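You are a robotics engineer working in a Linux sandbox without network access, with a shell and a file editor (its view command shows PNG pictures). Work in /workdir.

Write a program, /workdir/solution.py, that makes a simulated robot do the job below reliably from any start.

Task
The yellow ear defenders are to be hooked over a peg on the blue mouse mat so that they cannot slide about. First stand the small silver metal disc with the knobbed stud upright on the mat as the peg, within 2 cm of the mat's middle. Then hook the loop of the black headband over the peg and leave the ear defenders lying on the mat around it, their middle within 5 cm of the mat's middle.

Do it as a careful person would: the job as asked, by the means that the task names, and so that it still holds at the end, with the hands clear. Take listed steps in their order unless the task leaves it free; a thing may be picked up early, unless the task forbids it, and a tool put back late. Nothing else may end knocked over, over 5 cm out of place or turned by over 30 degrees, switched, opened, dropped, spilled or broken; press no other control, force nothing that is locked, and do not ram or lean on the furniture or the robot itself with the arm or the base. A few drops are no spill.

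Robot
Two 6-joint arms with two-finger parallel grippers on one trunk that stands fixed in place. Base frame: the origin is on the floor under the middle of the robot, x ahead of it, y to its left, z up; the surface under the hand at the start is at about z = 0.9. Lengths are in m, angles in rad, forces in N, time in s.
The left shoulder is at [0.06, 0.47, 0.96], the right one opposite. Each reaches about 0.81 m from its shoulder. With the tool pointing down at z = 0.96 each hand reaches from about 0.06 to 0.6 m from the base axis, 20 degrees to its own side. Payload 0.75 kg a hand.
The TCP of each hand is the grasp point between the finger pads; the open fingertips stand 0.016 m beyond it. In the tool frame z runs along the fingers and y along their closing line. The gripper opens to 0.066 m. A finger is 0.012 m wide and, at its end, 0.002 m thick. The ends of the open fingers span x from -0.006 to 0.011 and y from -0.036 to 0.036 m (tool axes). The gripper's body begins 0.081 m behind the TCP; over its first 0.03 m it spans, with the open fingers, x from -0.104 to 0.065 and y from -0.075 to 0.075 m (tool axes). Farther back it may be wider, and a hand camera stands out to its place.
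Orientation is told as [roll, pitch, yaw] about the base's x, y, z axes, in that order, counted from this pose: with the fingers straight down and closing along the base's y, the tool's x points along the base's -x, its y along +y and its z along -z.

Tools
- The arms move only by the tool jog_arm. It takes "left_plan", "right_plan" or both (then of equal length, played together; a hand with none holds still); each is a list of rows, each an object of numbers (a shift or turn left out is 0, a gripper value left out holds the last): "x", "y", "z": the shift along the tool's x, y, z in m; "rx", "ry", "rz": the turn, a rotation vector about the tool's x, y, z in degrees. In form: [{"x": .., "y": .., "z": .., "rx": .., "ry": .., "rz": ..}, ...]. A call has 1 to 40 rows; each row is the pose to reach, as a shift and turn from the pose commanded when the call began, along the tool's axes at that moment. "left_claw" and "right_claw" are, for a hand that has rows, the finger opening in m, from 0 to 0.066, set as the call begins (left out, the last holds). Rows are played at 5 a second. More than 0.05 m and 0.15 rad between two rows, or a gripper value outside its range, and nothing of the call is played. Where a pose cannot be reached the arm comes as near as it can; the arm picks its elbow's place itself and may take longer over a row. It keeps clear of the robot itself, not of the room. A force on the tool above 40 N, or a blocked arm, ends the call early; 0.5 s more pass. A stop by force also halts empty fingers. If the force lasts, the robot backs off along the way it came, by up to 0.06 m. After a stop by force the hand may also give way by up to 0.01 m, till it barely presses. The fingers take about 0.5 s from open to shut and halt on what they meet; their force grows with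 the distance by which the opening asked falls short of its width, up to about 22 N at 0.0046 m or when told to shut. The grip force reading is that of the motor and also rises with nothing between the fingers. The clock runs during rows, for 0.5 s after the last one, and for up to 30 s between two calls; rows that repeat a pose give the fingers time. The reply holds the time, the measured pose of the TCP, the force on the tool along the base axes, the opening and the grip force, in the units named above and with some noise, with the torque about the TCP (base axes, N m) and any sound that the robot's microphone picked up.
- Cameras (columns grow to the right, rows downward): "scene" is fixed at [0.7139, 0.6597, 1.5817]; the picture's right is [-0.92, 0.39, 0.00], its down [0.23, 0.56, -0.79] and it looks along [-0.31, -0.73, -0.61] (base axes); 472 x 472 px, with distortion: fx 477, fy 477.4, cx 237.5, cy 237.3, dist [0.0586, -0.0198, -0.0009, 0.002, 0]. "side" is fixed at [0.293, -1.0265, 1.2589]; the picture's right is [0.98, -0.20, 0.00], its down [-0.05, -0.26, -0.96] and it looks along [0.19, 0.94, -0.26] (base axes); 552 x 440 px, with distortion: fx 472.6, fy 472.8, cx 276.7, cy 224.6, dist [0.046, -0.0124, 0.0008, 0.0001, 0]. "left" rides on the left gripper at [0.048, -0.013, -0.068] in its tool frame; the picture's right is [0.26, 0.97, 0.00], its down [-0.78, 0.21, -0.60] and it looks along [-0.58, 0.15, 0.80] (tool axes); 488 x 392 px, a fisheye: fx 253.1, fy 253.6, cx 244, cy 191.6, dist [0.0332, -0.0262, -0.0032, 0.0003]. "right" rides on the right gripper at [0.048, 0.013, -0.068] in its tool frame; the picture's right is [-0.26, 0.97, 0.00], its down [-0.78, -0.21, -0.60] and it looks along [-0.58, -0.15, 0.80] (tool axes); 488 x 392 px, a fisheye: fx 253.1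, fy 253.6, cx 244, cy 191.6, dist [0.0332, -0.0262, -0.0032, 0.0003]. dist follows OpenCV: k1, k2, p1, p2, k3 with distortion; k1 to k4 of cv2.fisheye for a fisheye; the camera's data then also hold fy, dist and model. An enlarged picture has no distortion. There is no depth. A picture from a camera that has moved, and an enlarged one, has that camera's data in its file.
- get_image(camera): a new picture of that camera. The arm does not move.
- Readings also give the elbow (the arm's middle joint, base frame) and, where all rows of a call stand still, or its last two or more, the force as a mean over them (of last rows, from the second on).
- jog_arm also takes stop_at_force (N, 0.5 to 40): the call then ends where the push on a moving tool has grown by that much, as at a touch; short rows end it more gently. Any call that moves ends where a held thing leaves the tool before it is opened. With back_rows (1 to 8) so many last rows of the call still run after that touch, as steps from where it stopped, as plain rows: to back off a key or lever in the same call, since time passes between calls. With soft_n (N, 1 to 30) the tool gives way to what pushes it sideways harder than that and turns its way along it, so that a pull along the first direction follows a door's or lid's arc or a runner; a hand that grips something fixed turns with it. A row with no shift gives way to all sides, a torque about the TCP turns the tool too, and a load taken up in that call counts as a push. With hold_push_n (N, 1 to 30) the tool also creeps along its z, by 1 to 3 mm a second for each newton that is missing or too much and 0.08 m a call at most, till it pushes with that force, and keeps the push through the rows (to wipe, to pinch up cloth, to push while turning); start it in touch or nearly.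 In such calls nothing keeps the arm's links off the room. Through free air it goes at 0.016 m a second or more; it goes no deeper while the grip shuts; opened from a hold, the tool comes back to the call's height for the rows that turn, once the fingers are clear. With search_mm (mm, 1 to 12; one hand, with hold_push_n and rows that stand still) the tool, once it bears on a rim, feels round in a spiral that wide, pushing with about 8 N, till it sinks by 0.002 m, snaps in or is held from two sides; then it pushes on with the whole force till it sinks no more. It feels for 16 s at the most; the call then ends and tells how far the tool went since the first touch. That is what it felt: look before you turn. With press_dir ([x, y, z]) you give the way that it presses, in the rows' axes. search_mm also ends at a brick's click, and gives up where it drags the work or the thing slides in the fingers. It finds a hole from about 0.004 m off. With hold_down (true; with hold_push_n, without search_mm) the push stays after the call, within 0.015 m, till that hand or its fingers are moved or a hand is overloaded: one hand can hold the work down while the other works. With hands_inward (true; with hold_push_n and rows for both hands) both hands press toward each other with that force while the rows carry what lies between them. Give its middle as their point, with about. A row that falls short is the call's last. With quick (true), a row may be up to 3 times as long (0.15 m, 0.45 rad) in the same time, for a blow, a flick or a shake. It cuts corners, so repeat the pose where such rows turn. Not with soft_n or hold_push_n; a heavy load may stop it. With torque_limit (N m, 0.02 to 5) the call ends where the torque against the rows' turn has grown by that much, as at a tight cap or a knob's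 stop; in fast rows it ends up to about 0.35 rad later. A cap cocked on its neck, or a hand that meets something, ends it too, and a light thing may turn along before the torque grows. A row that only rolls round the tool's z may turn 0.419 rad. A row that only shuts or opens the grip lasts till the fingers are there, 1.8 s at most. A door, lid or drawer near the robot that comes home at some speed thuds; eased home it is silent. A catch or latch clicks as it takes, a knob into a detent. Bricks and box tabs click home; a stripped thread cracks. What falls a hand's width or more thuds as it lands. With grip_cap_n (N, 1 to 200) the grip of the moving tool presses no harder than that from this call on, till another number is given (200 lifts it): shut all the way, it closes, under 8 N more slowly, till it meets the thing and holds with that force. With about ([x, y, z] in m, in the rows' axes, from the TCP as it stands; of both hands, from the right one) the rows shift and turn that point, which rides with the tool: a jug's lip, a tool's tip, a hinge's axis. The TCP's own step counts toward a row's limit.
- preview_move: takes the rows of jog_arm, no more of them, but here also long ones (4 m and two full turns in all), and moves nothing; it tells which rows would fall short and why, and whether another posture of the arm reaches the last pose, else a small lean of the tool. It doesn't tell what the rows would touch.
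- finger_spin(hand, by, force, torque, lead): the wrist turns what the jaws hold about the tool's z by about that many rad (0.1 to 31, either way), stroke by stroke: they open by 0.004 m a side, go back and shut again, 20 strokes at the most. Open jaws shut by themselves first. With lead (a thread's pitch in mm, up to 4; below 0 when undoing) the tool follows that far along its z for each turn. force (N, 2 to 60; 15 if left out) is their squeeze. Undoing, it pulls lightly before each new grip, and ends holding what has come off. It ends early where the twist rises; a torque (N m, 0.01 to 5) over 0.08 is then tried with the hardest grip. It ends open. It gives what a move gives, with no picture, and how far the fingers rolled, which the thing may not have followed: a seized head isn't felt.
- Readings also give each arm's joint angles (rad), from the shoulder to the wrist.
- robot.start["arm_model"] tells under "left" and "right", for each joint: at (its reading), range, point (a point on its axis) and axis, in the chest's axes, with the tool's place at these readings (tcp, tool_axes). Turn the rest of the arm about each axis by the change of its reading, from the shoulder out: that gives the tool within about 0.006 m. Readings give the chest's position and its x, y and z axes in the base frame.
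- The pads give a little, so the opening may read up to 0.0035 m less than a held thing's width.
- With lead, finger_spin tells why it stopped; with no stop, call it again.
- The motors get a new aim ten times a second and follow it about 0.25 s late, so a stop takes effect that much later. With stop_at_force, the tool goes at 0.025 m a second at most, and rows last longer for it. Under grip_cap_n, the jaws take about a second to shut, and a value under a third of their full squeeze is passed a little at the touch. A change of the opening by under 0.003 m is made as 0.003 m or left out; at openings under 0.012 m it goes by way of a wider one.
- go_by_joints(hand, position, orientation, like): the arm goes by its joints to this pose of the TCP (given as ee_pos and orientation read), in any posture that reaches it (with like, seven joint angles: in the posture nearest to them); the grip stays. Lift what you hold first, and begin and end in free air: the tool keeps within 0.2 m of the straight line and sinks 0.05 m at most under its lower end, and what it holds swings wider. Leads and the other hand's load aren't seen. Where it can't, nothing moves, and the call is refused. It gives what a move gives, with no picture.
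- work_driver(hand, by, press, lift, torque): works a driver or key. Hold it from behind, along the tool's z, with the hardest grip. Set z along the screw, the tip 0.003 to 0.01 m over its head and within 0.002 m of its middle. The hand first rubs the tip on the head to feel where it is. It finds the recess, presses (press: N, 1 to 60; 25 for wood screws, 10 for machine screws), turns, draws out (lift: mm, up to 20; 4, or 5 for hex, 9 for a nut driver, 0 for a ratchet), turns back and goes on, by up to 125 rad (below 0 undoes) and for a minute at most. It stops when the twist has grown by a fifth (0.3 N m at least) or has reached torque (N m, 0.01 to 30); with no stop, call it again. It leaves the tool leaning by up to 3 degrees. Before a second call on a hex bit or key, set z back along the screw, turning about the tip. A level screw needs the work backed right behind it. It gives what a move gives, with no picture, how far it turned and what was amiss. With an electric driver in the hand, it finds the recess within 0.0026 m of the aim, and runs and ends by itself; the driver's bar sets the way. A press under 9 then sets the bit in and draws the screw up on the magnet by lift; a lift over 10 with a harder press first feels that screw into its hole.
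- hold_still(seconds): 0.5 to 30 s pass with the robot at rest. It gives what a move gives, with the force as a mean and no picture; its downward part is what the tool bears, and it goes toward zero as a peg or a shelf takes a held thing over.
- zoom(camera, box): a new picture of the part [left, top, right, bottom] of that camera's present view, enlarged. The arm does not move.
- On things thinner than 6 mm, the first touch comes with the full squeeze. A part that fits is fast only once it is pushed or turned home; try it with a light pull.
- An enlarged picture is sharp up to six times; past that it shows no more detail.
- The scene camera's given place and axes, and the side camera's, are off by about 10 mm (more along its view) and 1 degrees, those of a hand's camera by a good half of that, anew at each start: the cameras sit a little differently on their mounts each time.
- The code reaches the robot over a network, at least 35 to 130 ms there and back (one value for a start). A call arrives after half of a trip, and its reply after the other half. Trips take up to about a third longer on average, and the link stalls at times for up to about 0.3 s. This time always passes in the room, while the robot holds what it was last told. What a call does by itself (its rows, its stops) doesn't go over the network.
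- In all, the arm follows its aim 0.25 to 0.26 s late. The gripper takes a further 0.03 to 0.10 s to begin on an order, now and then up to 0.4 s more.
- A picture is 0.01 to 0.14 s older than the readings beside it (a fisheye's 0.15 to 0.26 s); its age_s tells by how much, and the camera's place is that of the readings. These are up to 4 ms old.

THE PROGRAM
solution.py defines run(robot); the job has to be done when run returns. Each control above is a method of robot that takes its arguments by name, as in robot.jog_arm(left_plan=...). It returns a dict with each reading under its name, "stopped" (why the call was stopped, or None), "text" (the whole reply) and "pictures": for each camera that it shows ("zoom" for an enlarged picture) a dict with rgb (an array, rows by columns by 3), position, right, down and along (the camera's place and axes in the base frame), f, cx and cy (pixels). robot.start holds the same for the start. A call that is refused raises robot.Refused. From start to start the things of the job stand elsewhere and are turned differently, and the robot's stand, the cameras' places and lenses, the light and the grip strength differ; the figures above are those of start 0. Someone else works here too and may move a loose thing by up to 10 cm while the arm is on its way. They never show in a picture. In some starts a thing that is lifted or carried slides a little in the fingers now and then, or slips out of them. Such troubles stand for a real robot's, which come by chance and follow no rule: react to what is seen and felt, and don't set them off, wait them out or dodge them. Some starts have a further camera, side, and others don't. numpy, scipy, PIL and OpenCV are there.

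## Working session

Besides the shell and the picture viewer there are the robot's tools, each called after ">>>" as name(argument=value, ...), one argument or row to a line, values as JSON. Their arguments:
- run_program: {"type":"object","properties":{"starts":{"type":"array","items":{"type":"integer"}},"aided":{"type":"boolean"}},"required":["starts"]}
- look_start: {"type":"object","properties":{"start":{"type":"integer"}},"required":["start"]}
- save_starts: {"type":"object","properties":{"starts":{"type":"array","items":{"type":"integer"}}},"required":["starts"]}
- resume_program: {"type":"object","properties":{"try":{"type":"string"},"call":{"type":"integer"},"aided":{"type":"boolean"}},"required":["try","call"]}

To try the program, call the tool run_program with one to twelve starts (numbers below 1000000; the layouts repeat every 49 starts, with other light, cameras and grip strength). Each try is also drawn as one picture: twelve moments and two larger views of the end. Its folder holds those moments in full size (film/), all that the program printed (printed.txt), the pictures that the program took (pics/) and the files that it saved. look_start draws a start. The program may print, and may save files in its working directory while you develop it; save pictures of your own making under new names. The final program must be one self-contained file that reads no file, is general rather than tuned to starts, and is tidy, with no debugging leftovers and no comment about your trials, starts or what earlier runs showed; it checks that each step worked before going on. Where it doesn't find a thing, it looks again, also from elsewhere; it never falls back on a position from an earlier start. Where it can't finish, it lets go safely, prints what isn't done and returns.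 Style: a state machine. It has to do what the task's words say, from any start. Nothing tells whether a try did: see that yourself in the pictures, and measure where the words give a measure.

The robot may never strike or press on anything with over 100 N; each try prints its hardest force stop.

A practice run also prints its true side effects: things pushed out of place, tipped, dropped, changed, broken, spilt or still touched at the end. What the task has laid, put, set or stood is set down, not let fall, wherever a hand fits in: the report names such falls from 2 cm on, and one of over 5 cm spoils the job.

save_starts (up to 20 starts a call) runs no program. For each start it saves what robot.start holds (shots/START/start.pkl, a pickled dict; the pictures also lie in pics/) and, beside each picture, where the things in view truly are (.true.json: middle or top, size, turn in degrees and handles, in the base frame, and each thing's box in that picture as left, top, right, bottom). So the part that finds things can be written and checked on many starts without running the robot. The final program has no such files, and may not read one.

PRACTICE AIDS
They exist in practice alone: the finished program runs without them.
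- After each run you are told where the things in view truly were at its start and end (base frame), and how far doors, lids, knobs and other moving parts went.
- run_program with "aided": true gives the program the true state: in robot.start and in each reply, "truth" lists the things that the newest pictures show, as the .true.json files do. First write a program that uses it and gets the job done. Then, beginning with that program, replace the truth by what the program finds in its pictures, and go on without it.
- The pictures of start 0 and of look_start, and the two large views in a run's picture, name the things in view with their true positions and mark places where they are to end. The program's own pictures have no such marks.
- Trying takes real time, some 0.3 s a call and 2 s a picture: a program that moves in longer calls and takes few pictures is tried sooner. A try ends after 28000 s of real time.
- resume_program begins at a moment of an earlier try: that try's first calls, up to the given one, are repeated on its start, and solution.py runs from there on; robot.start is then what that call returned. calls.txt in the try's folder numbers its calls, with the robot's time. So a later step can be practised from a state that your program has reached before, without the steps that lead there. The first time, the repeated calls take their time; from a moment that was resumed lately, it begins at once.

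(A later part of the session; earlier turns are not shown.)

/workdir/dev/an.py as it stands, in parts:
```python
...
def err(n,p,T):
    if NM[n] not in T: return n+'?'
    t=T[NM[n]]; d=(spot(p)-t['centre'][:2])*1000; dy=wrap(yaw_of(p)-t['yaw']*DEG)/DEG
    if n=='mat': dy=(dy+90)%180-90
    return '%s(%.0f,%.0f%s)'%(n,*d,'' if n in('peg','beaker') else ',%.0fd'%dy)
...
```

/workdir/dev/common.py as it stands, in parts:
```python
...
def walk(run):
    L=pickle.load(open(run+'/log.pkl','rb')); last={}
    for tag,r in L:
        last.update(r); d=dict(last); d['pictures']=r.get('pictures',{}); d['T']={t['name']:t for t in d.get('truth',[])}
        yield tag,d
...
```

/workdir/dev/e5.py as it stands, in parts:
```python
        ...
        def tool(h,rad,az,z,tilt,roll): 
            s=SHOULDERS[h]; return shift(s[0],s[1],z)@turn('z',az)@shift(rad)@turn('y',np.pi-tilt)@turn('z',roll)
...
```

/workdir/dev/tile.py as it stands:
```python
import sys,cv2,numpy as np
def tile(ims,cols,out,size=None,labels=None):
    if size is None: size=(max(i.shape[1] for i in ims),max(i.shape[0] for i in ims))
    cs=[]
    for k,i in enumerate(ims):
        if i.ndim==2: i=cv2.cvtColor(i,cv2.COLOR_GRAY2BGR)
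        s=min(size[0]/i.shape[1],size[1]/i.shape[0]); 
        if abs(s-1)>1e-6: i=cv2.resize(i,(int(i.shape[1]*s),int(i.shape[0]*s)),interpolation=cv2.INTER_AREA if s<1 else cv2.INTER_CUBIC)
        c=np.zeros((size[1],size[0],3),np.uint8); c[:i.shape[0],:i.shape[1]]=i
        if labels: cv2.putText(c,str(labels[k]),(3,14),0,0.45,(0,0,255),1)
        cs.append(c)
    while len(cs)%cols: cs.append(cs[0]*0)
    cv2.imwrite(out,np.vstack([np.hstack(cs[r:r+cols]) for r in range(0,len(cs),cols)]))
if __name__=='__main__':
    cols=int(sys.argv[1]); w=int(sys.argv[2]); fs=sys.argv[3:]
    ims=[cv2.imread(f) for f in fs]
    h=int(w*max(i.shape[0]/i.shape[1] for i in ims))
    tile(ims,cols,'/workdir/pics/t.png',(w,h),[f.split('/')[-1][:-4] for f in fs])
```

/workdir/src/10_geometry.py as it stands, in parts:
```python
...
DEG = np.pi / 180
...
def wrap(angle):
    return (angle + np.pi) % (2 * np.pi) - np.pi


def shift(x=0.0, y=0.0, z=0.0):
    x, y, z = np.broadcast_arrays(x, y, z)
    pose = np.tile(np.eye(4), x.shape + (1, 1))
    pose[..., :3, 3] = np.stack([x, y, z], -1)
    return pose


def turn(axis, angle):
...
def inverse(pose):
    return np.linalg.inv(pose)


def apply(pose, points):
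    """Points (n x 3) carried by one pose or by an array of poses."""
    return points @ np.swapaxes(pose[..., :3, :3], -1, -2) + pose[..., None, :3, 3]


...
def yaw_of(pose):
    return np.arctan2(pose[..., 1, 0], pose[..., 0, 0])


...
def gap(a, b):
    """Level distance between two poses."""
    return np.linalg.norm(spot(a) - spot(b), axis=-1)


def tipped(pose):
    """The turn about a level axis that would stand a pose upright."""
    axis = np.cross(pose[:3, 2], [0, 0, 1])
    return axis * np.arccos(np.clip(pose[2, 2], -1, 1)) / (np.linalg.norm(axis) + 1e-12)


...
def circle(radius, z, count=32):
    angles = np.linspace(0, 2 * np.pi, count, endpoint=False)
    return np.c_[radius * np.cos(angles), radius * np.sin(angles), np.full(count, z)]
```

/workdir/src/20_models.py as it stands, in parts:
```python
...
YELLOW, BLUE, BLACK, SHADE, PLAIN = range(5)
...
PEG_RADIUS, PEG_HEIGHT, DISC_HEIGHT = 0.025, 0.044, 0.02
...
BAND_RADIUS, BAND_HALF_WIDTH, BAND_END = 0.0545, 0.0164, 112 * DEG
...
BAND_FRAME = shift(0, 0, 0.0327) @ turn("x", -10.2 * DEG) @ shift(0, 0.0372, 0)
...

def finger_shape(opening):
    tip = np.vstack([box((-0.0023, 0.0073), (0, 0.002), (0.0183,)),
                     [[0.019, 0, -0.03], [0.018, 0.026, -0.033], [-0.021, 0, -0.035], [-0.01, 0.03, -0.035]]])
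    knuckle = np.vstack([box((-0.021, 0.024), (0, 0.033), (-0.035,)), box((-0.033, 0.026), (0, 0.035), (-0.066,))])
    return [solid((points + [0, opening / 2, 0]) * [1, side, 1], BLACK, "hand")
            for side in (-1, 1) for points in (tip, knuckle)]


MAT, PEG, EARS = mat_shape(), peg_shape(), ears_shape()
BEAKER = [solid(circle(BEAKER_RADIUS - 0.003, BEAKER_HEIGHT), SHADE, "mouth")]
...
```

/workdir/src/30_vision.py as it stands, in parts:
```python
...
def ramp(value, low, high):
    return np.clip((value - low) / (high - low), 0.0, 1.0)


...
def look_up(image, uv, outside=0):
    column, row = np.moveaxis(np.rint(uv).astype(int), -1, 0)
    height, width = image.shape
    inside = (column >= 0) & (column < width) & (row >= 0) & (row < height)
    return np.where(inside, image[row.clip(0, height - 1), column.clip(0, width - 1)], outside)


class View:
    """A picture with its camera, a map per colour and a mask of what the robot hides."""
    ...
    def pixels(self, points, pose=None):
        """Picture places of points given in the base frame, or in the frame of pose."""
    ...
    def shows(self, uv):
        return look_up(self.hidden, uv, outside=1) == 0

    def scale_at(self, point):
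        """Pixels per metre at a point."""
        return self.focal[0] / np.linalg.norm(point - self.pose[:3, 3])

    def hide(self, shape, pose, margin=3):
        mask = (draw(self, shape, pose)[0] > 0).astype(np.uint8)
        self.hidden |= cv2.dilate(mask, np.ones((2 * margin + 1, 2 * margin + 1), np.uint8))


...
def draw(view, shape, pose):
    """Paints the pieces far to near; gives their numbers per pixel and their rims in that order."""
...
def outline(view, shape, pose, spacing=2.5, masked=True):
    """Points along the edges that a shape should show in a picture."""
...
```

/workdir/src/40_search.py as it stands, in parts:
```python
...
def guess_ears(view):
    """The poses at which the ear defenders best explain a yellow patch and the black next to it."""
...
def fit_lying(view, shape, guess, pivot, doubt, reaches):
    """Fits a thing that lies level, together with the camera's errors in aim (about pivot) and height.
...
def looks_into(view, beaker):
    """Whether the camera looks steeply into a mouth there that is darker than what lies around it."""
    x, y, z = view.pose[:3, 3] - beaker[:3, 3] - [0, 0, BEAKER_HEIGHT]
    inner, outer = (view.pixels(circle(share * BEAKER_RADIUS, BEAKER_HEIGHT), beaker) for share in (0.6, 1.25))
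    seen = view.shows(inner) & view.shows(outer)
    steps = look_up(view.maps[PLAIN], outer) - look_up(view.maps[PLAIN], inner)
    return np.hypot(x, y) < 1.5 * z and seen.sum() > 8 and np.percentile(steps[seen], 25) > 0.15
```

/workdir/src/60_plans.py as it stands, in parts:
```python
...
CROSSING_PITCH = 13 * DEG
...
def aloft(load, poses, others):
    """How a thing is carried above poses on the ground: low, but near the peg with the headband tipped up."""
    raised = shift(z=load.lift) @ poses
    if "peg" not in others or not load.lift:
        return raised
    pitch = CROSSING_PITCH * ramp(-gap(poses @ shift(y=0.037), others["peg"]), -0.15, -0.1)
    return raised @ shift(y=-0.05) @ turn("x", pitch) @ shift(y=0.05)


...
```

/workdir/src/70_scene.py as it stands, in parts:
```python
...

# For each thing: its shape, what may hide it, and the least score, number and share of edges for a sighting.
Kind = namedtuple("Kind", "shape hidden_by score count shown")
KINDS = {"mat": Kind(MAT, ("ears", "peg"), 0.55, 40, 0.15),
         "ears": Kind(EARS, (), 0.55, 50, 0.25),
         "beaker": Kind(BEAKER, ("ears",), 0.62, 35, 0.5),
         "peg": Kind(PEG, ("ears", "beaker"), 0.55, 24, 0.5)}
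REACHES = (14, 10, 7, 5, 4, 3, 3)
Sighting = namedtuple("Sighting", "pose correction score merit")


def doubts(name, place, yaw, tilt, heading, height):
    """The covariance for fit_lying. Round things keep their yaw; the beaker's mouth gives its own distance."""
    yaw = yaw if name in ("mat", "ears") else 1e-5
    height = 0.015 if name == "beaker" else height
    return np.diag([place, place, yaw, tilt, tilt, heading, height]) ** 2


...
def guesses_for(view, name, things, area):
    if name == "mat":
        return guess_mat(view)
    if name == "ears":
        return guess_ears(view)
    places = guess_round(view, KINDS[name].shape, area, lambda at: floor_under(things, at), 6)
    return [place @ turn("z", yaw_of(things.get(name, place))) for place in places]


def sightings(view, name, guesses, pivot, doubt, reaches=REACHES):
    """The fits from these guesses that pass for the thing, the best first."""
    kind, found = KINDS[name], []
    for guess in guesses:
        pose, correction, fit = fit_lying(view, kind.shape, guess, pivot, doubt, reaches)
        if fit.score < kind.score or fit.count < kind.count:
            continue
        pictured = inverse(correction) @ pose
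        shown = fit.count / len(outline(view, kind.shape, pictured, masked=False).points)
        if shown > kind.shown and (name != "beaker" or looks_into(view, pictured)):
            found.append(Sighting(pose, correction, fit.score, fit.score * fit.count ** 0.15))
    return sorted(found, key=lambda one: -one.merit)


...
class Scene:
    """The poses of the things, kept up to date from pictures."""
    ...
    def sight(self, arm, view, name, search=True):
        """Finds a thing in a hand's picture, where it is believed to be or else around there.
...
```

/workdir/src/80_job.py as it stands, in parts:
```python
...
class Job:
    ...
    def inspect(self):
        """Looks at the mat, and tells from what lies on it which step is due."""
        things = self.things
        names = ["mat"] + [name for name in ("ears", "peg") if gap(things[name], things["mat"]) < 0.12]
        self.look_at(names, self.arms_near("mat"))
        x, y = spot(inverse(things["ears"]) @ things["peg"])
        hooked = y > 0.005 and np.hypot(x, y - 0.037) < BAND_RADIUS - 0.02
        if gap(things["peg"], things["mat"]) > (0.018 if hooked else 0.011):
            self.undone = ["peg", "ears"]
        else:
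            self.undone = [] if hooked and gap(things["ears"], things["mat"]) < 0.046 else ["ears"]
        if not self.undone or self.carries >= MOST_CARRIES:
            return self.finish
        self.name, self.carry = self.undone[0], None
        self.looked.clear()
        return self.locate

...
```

View /workdir/runs/018_start64/film.png

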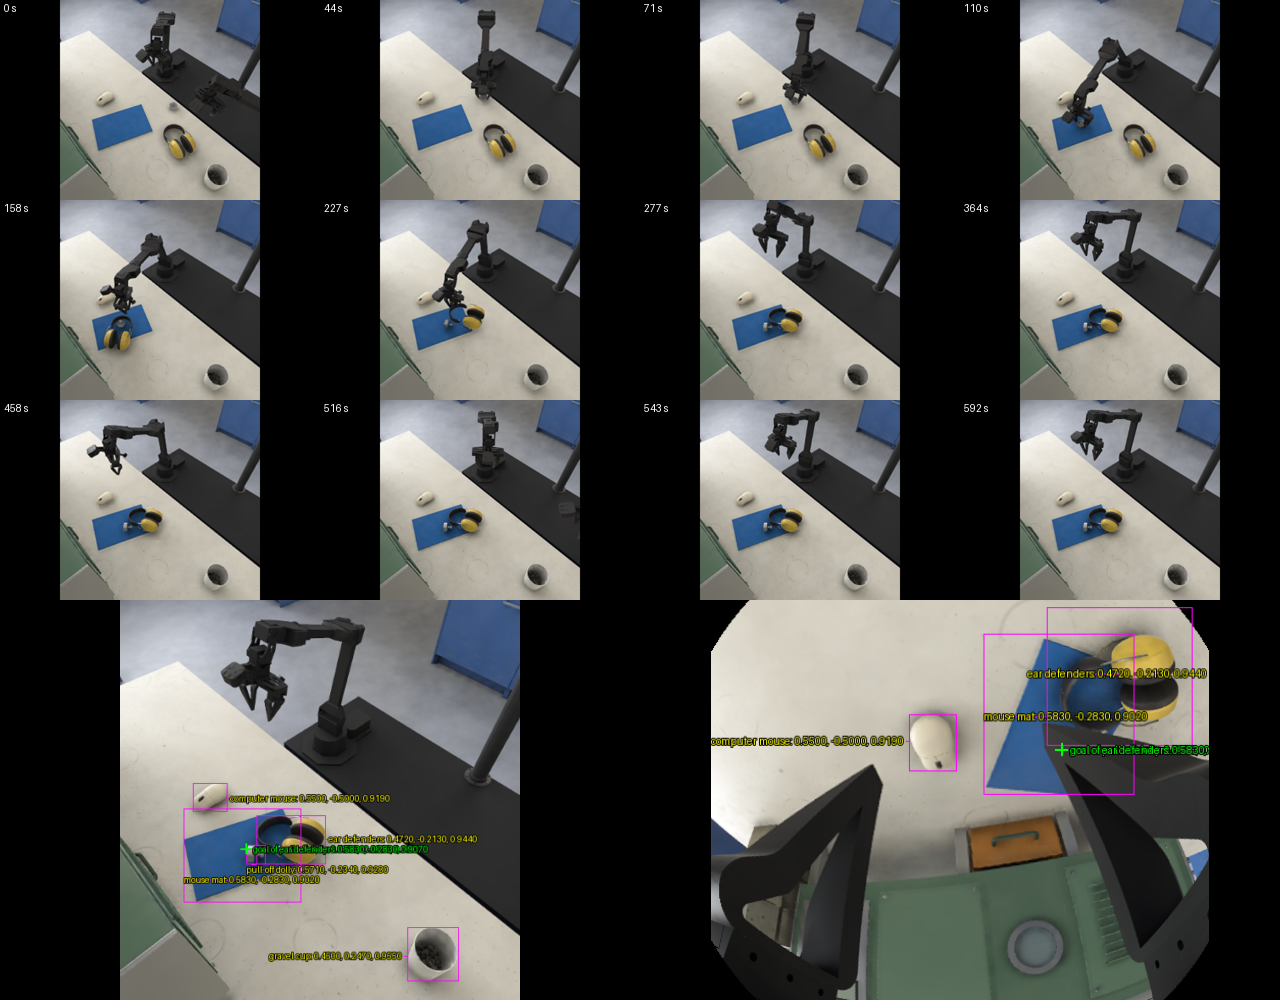

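```bash
cd /workdir && python3 dev/an.py runs/018_start64 | awk '/APPROACH ears/{f=1} f' | head -70 | cut -c1-150; cat > dev/tr.py <<'EOF'
import os; os.chdir('/workdir')
from common import *
k=0; a,b=int(sys.argv[2]),int(sys.argv[3]); last=None
for tag,r in walk(sys.argv[1]):
    if tag[0]=='call':
        k+=1
        if a<=k<=b and r['pictures']:
            s=' | '.join('%s %s yaw %s tilt %s'%(n[:4],r['T'][n]['centre'],r['T'][n]['yaw'],r['T'][n]['tilt']) for n in('pull-off dolly','ear defenders') if n in r['T'])
            if s!=last: print(k,s)
            last=s
EOF
python3 dev/tr.py runs/018_start64 80 160
```

```text
c74 t134 cpu29 APPROACH ears right phi -3 lean 0 tw 22 final True
     c76 r ears(2,-0,1d) tilt [-0.9 -2.7  0.3] rise 3
     c78 r ears(3,-2,1d) tilt [-0.4 -3.5  0. ] rise 2
     c80 r ears(2,-2,1d) tilt [ 0.5 -3.6 -0.3] rise 4
c80 t145 cpu29 GRASP ears 
c81 t147 cpu29 LIFT ears 
     c84 held True ears(3,1,1d) tilt 3/3 low 32/29 w 0.0104
c84 t150 cpu30 CONVEY ears sag 0
c88 t160 cpu30 RECOVER ears 
c89 t161 cpu30 LET_GO ears true low 0.895
c90 t164 cpu30 INSPECT ears mat(3,1,1d) ears(-4,17,-6d) beaker(6,4) peg(4,2)
     c92 r mat(4,1,1d) tilt [ 0.  -2.8 -0.2] rise 5
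     c92 r ears(6,5,0d) tilt [ 0.  -2.8 -0.2] rise 5
     c92 r peg(4,1) tilt [ 0.  -2.8 -0.2] rise 5
c92 t167 cpu31 LOCATE ears 
     c94 r ears(70,59,-179d) tilt [-0.3 -1.6 -0. ] rise 3
     c96 r ears(71,58,-179d) tilt [-0.7 -1.1  0.2] rise 4
c96 t173 cpu32 PLAN ears 
c96 t173 cpu35 APPROACH ears right phi -158 lean 30 tw 0 final False
     c98 r ears(72,59,-178d) tilt [-1.  -0.9  0.3] rise 6
     c100 r ears(74,58,-178d) tilt [-1.1 -1.   0.4] rise 5
     c102 r ears(73,58,-178d) tilt [-1.1 -0.3  0.5] rise 2
c103 t185 cpu37 GRASP ears 
c104 t186 cpu37 LIFT ears 
     c107 held True ears(78,57,-179d) tilt 5/9 low 16/11 w 0.0502
c107 t189 cpu37 CONVEY ears sag 0
     c109 held True ears(-43,84,-179d) tilt 5/12 low 14/3 w 0.0502
c109 t195 cpu37 SET_DOWN ears sag 0
c112 t199 cpu37 LET_GO ears true low 0.889
c113 t201 cpu37 LOCATE ears 
     c115 r ears(4,0,1d) tilt [-1.1 -2.6  0.6] rise 7
     c117 r ears(1,2,1d) tilt [-1.3 -2.7  0.5] rise 4
c117 t209 cpu39 PLAN ears 
c117 t209 cpu41 APPROACH ears right phi 19 lean 11 tw 21 final True
     c119 r ears(-1,3,1d) tilt [-1.8 -1.6  1.1] rise -2
     c121 r ears(0,1,1d) tilt [-2.3 -2.   1. ] rise -1
     c123 r ears(0,-1,1d) tilt [-2.6 -2.   1.1] rise -2
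c124 t220 cpu42 GRASP ears 
c125 t221 cpu42 LIFT ears 
     c128 held True ears(1,-1,0d) tilt 1/2 low 30/28 w 0.0106
c128 t224 cpu42 CONVEY ears sag 0
     c130 held True ears(5,-7,1d) tilt 11/13 low 35/23 w 0.0106
     c130 r mat(5,5,1d) tilt [-1.8 -4.   0.6] rise 1
     c130 r peg NOT SEEN tilt [-1.8 -4.   0.6] rise 1
     c132 held True ears(5,-7,1d) tilt 12/13 low 35/23 w 0.0106
     c132 r mat(4,4,1d) tilt [-1.8 -3.7  0.7] rise 0
     c132 r peg NOT SEEN tilt [-1.8 -3.7  0.7] rise 0
c132 t231 cpu42 RECOVER ears 
c133 t233 cpu42 CONVEY ears sag 0
     c135 held True ears(6,-8,0d) tilt 13/13 low 33/22 w 0.0106
c135 t236 cpu43 SET_DOWN ears sag 0
c141 t244 cpu43 LET_GO ears true low 0.894
c143 t249 cpu43 INSPECT ears mat(4,4,1d) ears(8,3,5d) beaker(6,4) peg(17,-45)
     c145 r mat(5,4,1d) tilt [-0.5 -3.4  0.5] rise 3
     c145 r peg NOT SEEN tilt [-0.5 -3.4  0.5] rise 3
     c147 r mat(6,2,1d) tilt [ 0.1 -3.2  0.3] rise 6
     c147 r peg NOT SEEN tilt [ 0.1 -3.2  0.3] rise 6
     c149 r mat(4,0,1d) tilt [ 0.1 -2.6  0.3] rise 5
     c149 r peg NOT SEEN tilt [ 0.1 -2.6  0.3] rise 5
c149 t260 cpu45 RECOVER ears 
c149 t260 cpu45 SURVEY ears 
c155 t273 cpu53 INSPECT ears mat(4,0,1d) ears(8,3,5d) beaker(6,4) peg(7,-287)
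     c158 r mat(4,0,1d) tilt [ 0.2 -2.7  0.3] rise 5
c158 t280 cpu54 LOCATE peg 
     c160 r peg NOT SEEN tilt [ 0.2 -2.7  0.3] rise 5
     c162 r peg NOT SEEN tilt [ 0.2 -2.7  0.3] rise 5
     c164 r peg NOT SEEN tilt [ 0.2 -2.7  0.3] rise 5
c164 t290 cpu55 RECOVER peg 
c164 t290 cpu55 SURVEY peg 
c170 t301 cpu62 INSPECT peg mat(4,0,1d) ears(8,3,5d) beaker(6,4) peg(43,-11)
80 pull [0.583, -0.284, 0.926] yaw 93.0 tilt 0 | ear  [0.426, 0.002, 0.941] yaw 165.0 tilt 0
84 pull [0.583, -0.284, 0.926] yaw 93.0 tilt 0 | ear  [0.43, -0.002, 0.977] yaw 163.0 tilt 3
92 pull [0.583, -0.283, 0.926] yaw 93.0 tilt 0 | ear  [0.622, -0.234, 0.951] yaw 129.0 tilt 9
107 pull [0.583, -0.283, 0.926] yaw 93.0 tilt 0 | ear  [0.62, -0.231, 0.969] yaw 129.0 tilt 9
109 pull [0.556, -0.244, 0.929] yaw 32.0 tilt 90 | ear  [0.405, -0.178, 0.967] yaw -151.0 tilt 12
115 pull [0.556, -0.244, 0.929] yaw 32.0 tilt 90 | ear  [0.41, -0.182, 0.942] yaw -152.0 tilt 2
128 pull [0.557, -0.244, 0.928] yaw 32.0 tilt 90 | ear  [0.408, -0.182, 0.972] yaw -151.0 tilt 2
130 pull [0.557, -0.244, 0.928] yaw 32.0 tilt 90 | ear  [0.465, -0.2, 0.986] yaw -151.0 tilt 13
132 pull [0.557, -0.244, 0.928] yaw 32.0 tilt 90 | ear  [0.568, -0.241, 0.985] yaw -151.0 tilt 13
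135 pull [0.557, -0.244, 0.928] yaw 32.0 tilt 90 | ear  [0.47, -0.201, 0.985] yaw -150.0 tilt 13
145 pull [0.571, -0.234, 0.928] yaw -136.0 tilt 90 | ear  [0.472, -0.213, 0.944] yaw -156.0 tilt 5
```

```bash
cd /workdir && python3 dev/an.py runs/018_start64 92 94 96 98 107 145
```

```text
(no output)
```

View /workdir/pics/t.png

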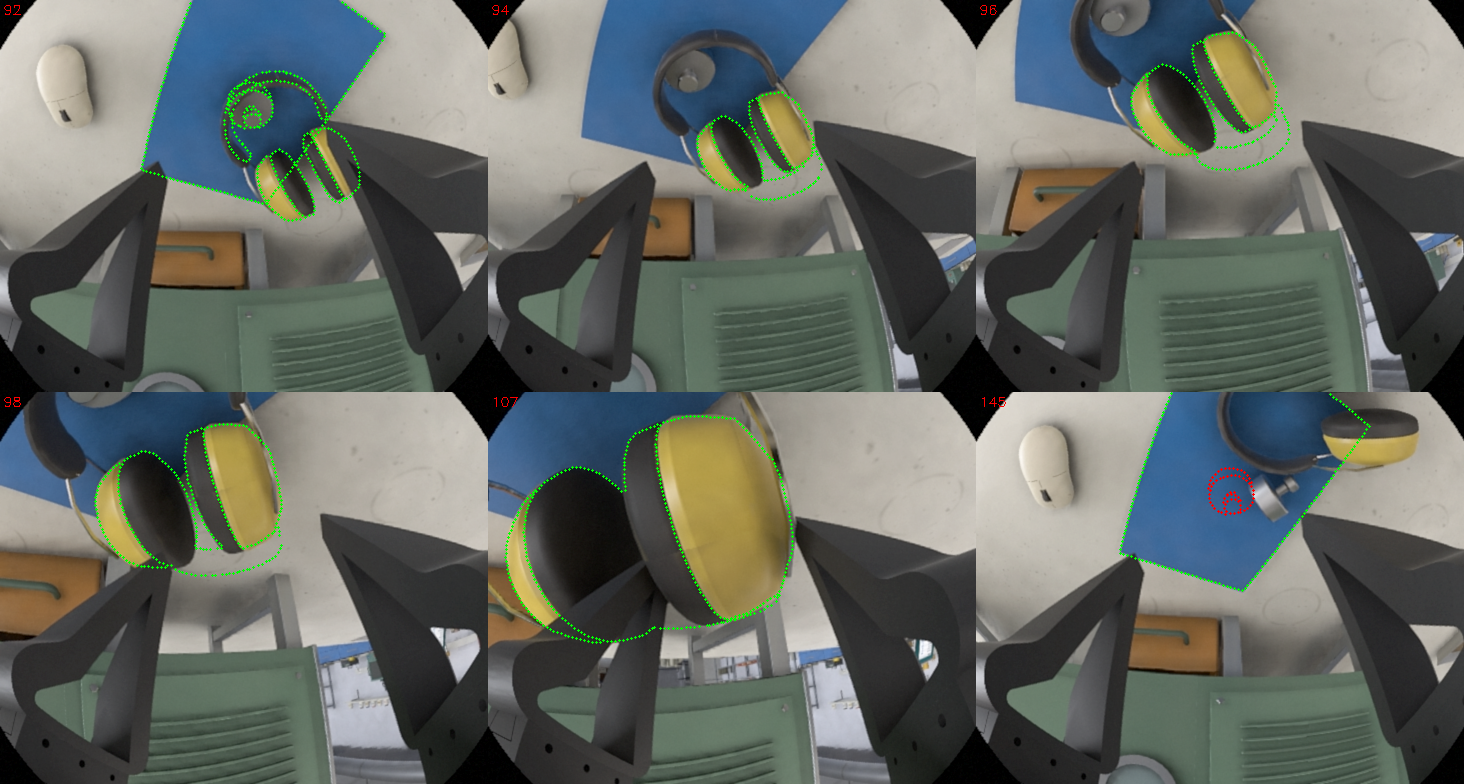

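```bash
cd /workdir && cat > dev/t_flip.py <<'EOF'
import os; os.chdir('/workdir')
from common import *
ang=np.linspace(-100,100,21)*DEG
LINE=apply(BAND_FRAME,np.c_[BAND_RADIUS*np.sin(ang),BAND_RADIUS*np.cos(ang),0*ang])
def band(view,pose):
    uv=view.pixels(LINE,pose)
    seen=view.shows(uv)&(look_up(draw(view,EARS[:4],pose)[0],uv)==0)
    r=0.005*view.scale_at(pose[:3,3])
    around=circle(r,0,8)[:,:2]
    dark=np.maximum(look_up(view.maps[BLACK],uv[:,None]+around).max(1),look_up(view.maps[BLACK],uv))>0.5
    return int((seen&dark).sum()),int((seen&~dark).sum())
out=[]
for run in sys.argv[1:]:
    pic=None;k=0;T={}
    for tag,r in walk(run):
        T.update(r['T'])
        if tag[0]=='call':
            k+=1
            if r['pictures']: pic=list(r['pictures'].values())[0]
        if tag[0]=='sight' and tag[2]==['ears'] and tag[3]:
            v=View(pic); v.pose=tag[5]; tool=v.pose@inverse(tag[6]); v.hide(finger_shape(r[tag[1]+'_grip_width']),tool)
            p=tag[4]['ears']; flip=lambda p:p@shift(y=-0.091)@turn('z',np.pi)
            if abs(wrap(yaw_of(p)-T['ear defenders']['yaw']*DEG))>1.5: p=flip(p)
            row=[run[5:],k]
            for g in(p,flip(p)):
                pose,c,fit=fit_lying(v,EARS,g,tool[:3,3],doubts('ears',0.02,0.2,0.025,0.005,0.004),REACHES)
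                pp=inverse(c)@pose
                row+=[round(fit.score,2),fit.count,round(fit.count/max(1,len(outline(v,EARS,pp,masked=False).points)),2),*band(v,pp)]
            out.append(row); print(*row,flush=True)
EOF
cd dev; export OMP_NUM_THREADS=1; (python3 t_flip.py $(cd ..; ls -d runs/014_* runs/018_*) > /tmp/f1.txt &) ; python3 t_flip.py $(cd ..; ls -d runs/016_* runs/017_*) > /tmp/f2.txt; sleep 10; cat /tmp/f1.txt /tmp/f2.txt > /tmp/f.txt; wc -l /tmp/f.txt; echo "true fits with pale>3 or score<0.7"; awk '$7>3 || $3<0.7' /tmp/f.txt; echo "flipped fits passing"; awk '$8>0.55 && $10>0.25' /tmp/f.txt | awk '{m1=$3*$4^0.15; m2=$8*$9^0.15; printf "%s %.2f\n",$0,m2/m1}' | sort -k13 -n -r | head -40
```

```text
359 /tmp/f.txt
true fits with pale>3 or score<0.7
014_start22 61 0.66 367 0.62 12 0 0.6 128 0.53 0 0
018_start64 92 0.58 313 0.85 21 0 0.68 186 0.74 1 9
018_start64 94 0.52 398 0.97 21 0 0.61 272 0.92 2 13
018_start64 96 0.64 393 1.0 8 0 0.61 378 0.99 1 19
018_start64 98 0.68 419 0.89 3 0 0.65 396 0.94 1 15
018_start67 42 0.68 251 0.59 9 0 0.81 55 0.55 0 0
018_start67 62 0.62 255 0.57 9 0 0.6 55 0.52 0 0
016_start50 47 0.66 307 0.59 10 0 0.71 94 0.46 0 0
016_start57 67 0.66 269 0.61 11 0 0.56 60 0.67 0 0
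017_start67 42 0.67 254 0.58 9 0 0.8 56 0.55 0 0
flipped fits passing
018_start64 94 0.52 398 0.97 21 0 0.61 272 0.92 2 13 1.11
018_start64 92 0.58 313 0.85 21 0 0.68 186 0.74 1 9 1.08
016_start51 62 0.76 354 0.86 15 0 0.87 153 0.99 0 0 1.01
016_start57 65 0.77 312 0.75 14 0 0.9 106 0.83 0 0 0.99
014_start13 43 0.8 307 0.83 21 0 0.94 94 0.67 0 0 0.98
018_start67 58 0.75 270 0.71 11 0 0.81 112 0.7 0 0 0.95
018_start67 42 0.68 251 0.59 9 0 0.81 55 0.55 0 0 0.95
018_start64 98 0.68 419 0.89 3 0 0.65 396 0.94 1 15 0.95
018_start64 96 0.64 393 1.0 8 0 0.61 378 0.99 1 19 0.95
017_start67 42 0.67 254 0.58 9 0 0.8 56 0.55 0 0 0.95
014_start13 41 0.86 282 0.95 21 0 0.94 107 0.89 0 0 0.95
018_start64 100 0.74 429 0.82 1 0 0.7 389 0.88 2 1 0.93
017_start58 35 0.95 267 0.49 10 0 0.97 147 0.4 0 0 0.93
016_start51 64 0.73 308 0.75 11 0 0.79 108 0.81 0 0 0.92
016_start39 53 0.7 327 0.55 15 0 0.79 82 0.38 0 0 0.92
016_start57 62 0.91 334 0.82 17 0 0.94 146 0.81 0 0 0.91
016_start55 21 0.81 136 0.56 13 0 0.8 74 0.52 1 2 0.90
016_start50 47 0.66 307 0.59 10 0 0.71 94 0.46 0 0 0.90
017_start63 47 0.81 417 0.78 13 0 0.85 139 0.92 0 0 0.89
014_start12 106 0.76 505 0.71 17 0 0.79 177 0.56 2 0 0.89
017_start59 82 0.81 372 0.8 11 3 0.81 155 0.86 0 0 0.88
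017_start64 54 0.82 365 0.63 12 0 0.81 152 0.52 0 1 0.87
017_start59 49 0.72 399 0.76 12 0 0.67 247 0.65 0 0 0.87
016_start51 60 0.85 385 0.93 19 0 0.83 181 0.96 0 0 0.87
014_start13 76 0.79 384 0.63 15 0 0.79 155 0.57 1 0 0.87
017_start60 84 0.72 244 0.57 9 0 0.77 58 0.55 0 0 0.86
014_start14 40 0.88 348 0.75 14 0 0.89 122 0.77 0 0 0.86
014_start13 45 0.7 307 0.87 21 0 0.73 84 0.76 0 0 0.86
018_start64 102 0.86 430 0.8 0 0 0.73 427 0.82 0 0 0.85
016_start50 44 0.83 309 0.61 11 0 0.79 142 0.61 0 0 0.85
018_start63 46 0.83 406 0.78 14 0 0.82 134 0.9 0 0 0.84
018_start63 43 0.9 408 0.82 16 0 0.88 147 0.81 0 0 0.84
017_start59 84 0.77 336 0.67 12 0 0.76 119 0.76 0 0 0.84
016_start54 46 0.87 422 0.61 21 0 0.88 123 0.33 0 0 0.84
014_start19 61 0.76 490 0.68 15 0 0.73 196 0.6 2 0 0.84
017_start67 38 0.88 255 0.73 11 0 0.84 103 0.7 0 0 0.83
017_start63 45 0.9 402 0.82 16 0 0.87 147 0.81 0 0 0.83
014_start15 58 0.7 277 0.53 10 0 0.71 72 0.33 0 0 0.83
016_start57 83 0.83 433 0.81 12 0 0.74 247 0.83 2 2 0.82
014_start14 37 0.9 350 0.77 16 0 0.84 146 0.73 0 0 0.82
```

```bash
cd /workdir && python3 - <<'EOF'
def sub(p,old,new):
    s=open(p).read(); assert s.count(old)==1,(p,old,s.count(old)); open(p,'w').write(s.replace(old,new))
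sub('src/40_search.py','''    return np.hypot(x, y) < 1.5 * z and seen.sum() > 8 and np.percentile(steps[seen], 25) > 0.15
''','''    return np.hypot(x, y) < 1.5 * z and seen.sum() > 8 and np.percentile(steps[seen], 25) > 0.15


def band_backing(view, ears):
    """The cups fit just as well back to front: a factor for how much of the band is dark, or 0 if it is not."""
    angles = np.linspace(-100, 100, 21) * DEG
    uv = view.pixels(BAND_RADIUS * np.c_[np.sin(angles), np.cos(angles), 0 * angles], ears @ BAND_FRAME)
    cups = draw(view, EARS[:4], ears)[0]
    uv = uv[view.shows(uv) & (look_up(cups, uv) == 0)]
    around = np.vstack([np.zeros(3), circle(0.005 * view.scale_at(ears[:3, 3]), 0.0, 8)])[:, :2]
    dark = look_up(view.maps[BLACK], uv[:, None] + around).max(1) > 0.5
    surplus = dark.sum() - (~dark).sum()
    return 1 + 0.02 * surplus if surplus > -4 else 0.0
''')
sub('src/20_models.py','''def finger_shape(opening):''','''def band_raised(poses, pitch):
    """Poses of the ear defenders, tipped about the cups so that the headband rises."""
    return poses @ shift(y=-0.05) @ turn("x", pitch) @ shift(y=0.05)


def finger_shape(opening):''')
sub('src/60_plans.py','''    pitch = CROSSING_PITCH * ramp(-gap(poses @ shift(y=0.037), others["peg"]), -0.15, -0.1)
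    return raised @ shift(y=-0.05) @ turn("x", pitch) @ shift(y=0.05)
''','''    return band_raised(raised, CROSSING_PITCH * ramp(-gap(poses @ shift(y=0.037), others["peg"]), -0.15, -0.1))
''')
sub('src/70_scene.py','''# For each thing: its shape, what may hide it, and the least score, number and share of edges for a sighting.
Kind = namedtuple("Kind", "shape hidden_by score count shown")
KINDS = {"mat": Kind(MAT, ("ears", "peg"), 0.55, 40, 0.15),
         "ears": Kind(EARS, (), 0.55, 50, 0.25),
         "beaker": Kind(BEAKER, ("ears",), 0.62, 35, 0.5),
''','''# For each thing: its shape, what may hide it, the least score, number and share of edges for a sighting,
# and a further test that gives a factor for the sighting's merit.
Kind = namedtuple("Kind", "shape hidden_by score count shown backing", defaults=[lambda view, pose: 1.0])
KINDS = {"mat": Kind(MAT, ("ears", "peg"), 0.55, 40, 0.15),
         "ears": Kind(EARS, (), 0.55, 50, 0.25, band_backing),
         "beaker": Kind(BEAKER, ("ears",), 0.62, 35, 0.5, looks_into),
''')
sub('src/70_scene.py','''        return guess_ears(view)
''','''        poses = guess_ears(view)
        at_peg = [pose for pose in poses if "peg" in things and gap(pose @ shift(y=0.037), things["peg"]) < 0.1]
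        return poses + [band_raised(pose, PITCH_ON_DISC) for pose in at_peg]
''')
sub('src/70_scene.py','''REACHES = (14, 10, 7, 5, 4, 3, 3)
''','''REACHES = (14, 10, 7, 5, 4, 3, 3)
PITCH_ON_DISC = 8 * DEG
''')
sub('src/70_scene.py','''        if shown > kind.shown and (name != "beaker" or looks_into(view, pictured)):
            found.append(Sighting(pose, correction, fit.score, fit.score * fit.count ** 0.15))
''','''        merit = fit.score * fit.count ** 0.15 * kind.backing(view, pictured)
        if shown > kind.shown and merit > 0:
            found.append(Sighting(pose, correction, fit.score, merit))
''')
sub('src/80_job.py','np.hypot(x, y - 0.037) < BAND_RADIUS - 0.02','np.hypot(x, y - 0.037) < BAND_RADIUS - PEG_RADIUS - 0.004')
EOF
cat dev/t_sv.py; cat > dev/t_resight.py <<'EOF'
import os; os.chdir('/workdir')
from common import *
from an import err
class FA:
    def __init__(s,mount,d): s.mount=mount; s.tilt_doubt=d
    def tool_in(s,v): return v.pose@inverse(s.mount)
    def correct(s,c): pass
def redo(run,calls=None,names=('ears',)):
    pic=None;k=0;T={}
    for tag,r in walk(run):
        T.update(r['T'])
        if tag[0]=='call':
            k+=1
            if r['pictures']: pic=list(r['pictures'].values())[0]
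        if tag[0]=='sight' and tag[2][0] in names and (calls is None or k in calls):
            n=tag[2][0]; th,vp,d,lev=tag[7]; v=View(pic); v.pose=vp; v.levelled=lev; a=FA(tag[6],d); v.hide(finger_shape(r[tag[1]+'_grip_width']),a.tool_in(v))
            sc=Scene(); sc.things.update(th); ok=sc.sight(a,v,n,tag[8]); p=sc.things[n]
            new=err(n,p,T)+' tilt %.0f'%(np.linalg.norm(tipped(p))/DEG) if ok else 'NOT SEEN'; old=err(n,tag[4][n],T) if tag[3] else 'NOT SEEN'
            if calls or ok!=bool(tag[3]) or gap(p,tag[4][n])>0.003 or p[2,2]<0.999: print(run[5:],k,old,'->',new,'true tilt',T['ear defenders']['tilt'],flush=True)
if __name__=='__main__':
    for run in sys.argv[1:]: redo(run)
EOF
cd dev; export OMP_NUM_THREADS=1; (python3 t_resight.py $(cd ..; ls -d runs/014_* runs/018_*) > /tmp/f1.txt 2>&1 &) ; python3 t_resight.py $(cd ..; ls -d runs/016_* runs/017_*) > /tmp/f2.txt 2>&1; sleep 20; cat /tmp/f1.txt /tmp/f2.txt
```

```text
from an import *
for i in range(int(sys.argv[1]),int(sys.argv[2])):
    s,T=shot(i); arms=[Arm(None,s,h) for h in SHOULDERS]; line='%2d'%i
    for c in ('scene','side'):
        if c not in s['pictures']: continue
        v=View(s['pictures'][c])
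        for a in arms: v.hide(a.shape(),shift())
        f=survey_view(v,0.02); line+=' |'+c[:2]
        for n in KINDS:
            if n not in f: line+=' '+n[0]+'-'+('' if n!='beaker' or NM[n] in T else '?'); continue
            d=gap(f[n][0].pose,tpose(T[NM[n]])) if NM[n] in T else -1
            line+=' %s%.0f/%.2f%s'%(n[0],d*1000,f[n][0].score,'!!' if d>0.06 else '')
    print(line,flush=True)
018_start64 94 ears(70,59,-179d) -> ears(-2,5,1d) tilt 8 true tilt 9
018_start64 96 ears(71,58,-179d) -> NOT SEEN true tilt 9
018_start64 98 ears(72,59,-178d) -> NOT SEEN true tilt 9
```

```bash
cd /workdir/dev; export OMP_NUM_THREADS=1; (python3 t_sv.py 0 20 > /tmp/f1.txt 2>&1 &) ; python3 t_sv.py 20 40 > /tmp/f2.txt 2>&1; sleep 8; cat /tmp/f1.txt /tmp/f2.txt | sed -E 's/ [mbp][0-9-][^ ]*//g' | paste - - - - 
```

```text
 0 |sc e17/0.92 |si e-	 1 |sc e17/0.98 |si e18/0.86	 2 |sc e7/0.95 |si e21/0.76	 3 |sc e8/0.93 |si e8/0.68
 4 |sc e16/0.85 |si e2/0.81	 5 |sc e39/0.88 |si e14/0.79	 6 |sc e25/0.99 |si e12/0.82	 7 |sc e15/1.00 |si e14/0.83
 8 |sc e18/0.97 |si e24/0.68	 9 |sc e16/0.97 |si e14/0.93	10 |sc e17/0.94 |si e28/0.90	11 |sc e20/0.97 |si e-
12 |sc e27/0.95 |si e11/0.85	13 |sc e30/0.89 |si e14/0.97	14 |sc e7/0.95 |si e18/0.75	15 |sc e18/0.94 |si e14/0.86
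16 |sc e19/0.96 |si e9/0.95	17 |sc e20/0.97 |si e14/0.79	18 |sc e15/0.95 |si e16/0.85	19 |sc e15/0.91 |si e32/0.91
20 |sc e18/0.98 |si e26/0.93	21 |sc e6/0.92 |si e29/0.89	22 |sc e8/0.84 |si e34/0.93	23 |sc e11/0.95 |si e8/0.72
24 |sc e29/0.74 |si e29/0.85	25 |sc e40/0.98 |si e9/0.82	26 |sc e24/0.80 |si e27/0.91	27 |sc e12/0.96 |si e23/0.97
28 |sc e9/0.80 |si e12/0.91	29 |sc e11/0.96 |si e27/0.85	30 |sc e12/0.96 |si e26/0.80	31 |sc e37/0.93 |si e12/0.84
32 |sc e26/0.96 |si e13/0.97	33 |sc e10/0.93 |si e23/0.95	34 |sc e22/0.98 |si e15/0.81	35 |sc e27/0.98 |si e10/0.87
36 |sc e1/0.98 |si e17/0.84	37 |sc e8/0.94 |si e19/0.80	38 |sc e18/0.95 |si e16/0.77	39 |sc e10/0.99 |si e6/0.95
```

```bash
cd /workdir && cp -r src dev/src_018 && awk 'length>120 {print FILENAME":"FNR": "length}' src/*.py | tr '\n' ' '; grep -n "0\.037" src/*.py | cut -c1-60; python3 - <<'EOF'
import pickle,glob
for f in sorted(glob.glob('runs/01[678]_*/log.pkl')):
    L=pickle.load(open(f,'rb')); print(f.split('/')[1][4:],'side' in L[0][1]['pictures'],end='; ')
EOF
```

```text
src/40_search.py:60: 121 src/40_search.py:139: 122 src/45_room.py:10: 123 src/45_room.py:54: 121 src/50_arms.py:56: 122 src/60_plans.py:31: 122 src/60_plans.py:40: 126 src/60_plans.py:49: 123 src/60_plans.py:64: 122 src/60_plans.py:66: 121 src/60_plans.py:261: 127 src/70_scene.py:133: 126 src/80_job.py:93: 124 src/80_job.py:130: 128 src/80_job.py:239: 122 src/80_job.py:269: 122 src/20_models.py:13:BAND_FRAME = shift(0, 0, 0.0327) @ turn(
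src/45_room.py:37:    x, y, z = np.moveaxis(points - [0, 0.0
src/60_plans.py:41:        place = (0.985 * BAND_RADIUS * np
src/60_plans.py:47:    loop = np.vstack([circle(BAND_RADIUS 
src/60_plans.py:95:    return band_raised(raised, CROSSING_P
src/70_scene.py:38:        at_peg = [pose for pose in poses 
src/80_job.py:168:        hooked = y > 0.005 and np.hypot(x,
start28 True; start38 True; start39 True; start49 True; start50 True; start51 True; start52 True; start53 True; start54 True; start55 True; start56 True; start57 True; start58 True; start59 True; start60 True; start61 True; start63 True; start64 True; start65 True; start67 True; start63 True; start64 True; start65 True; start67 True; 
```

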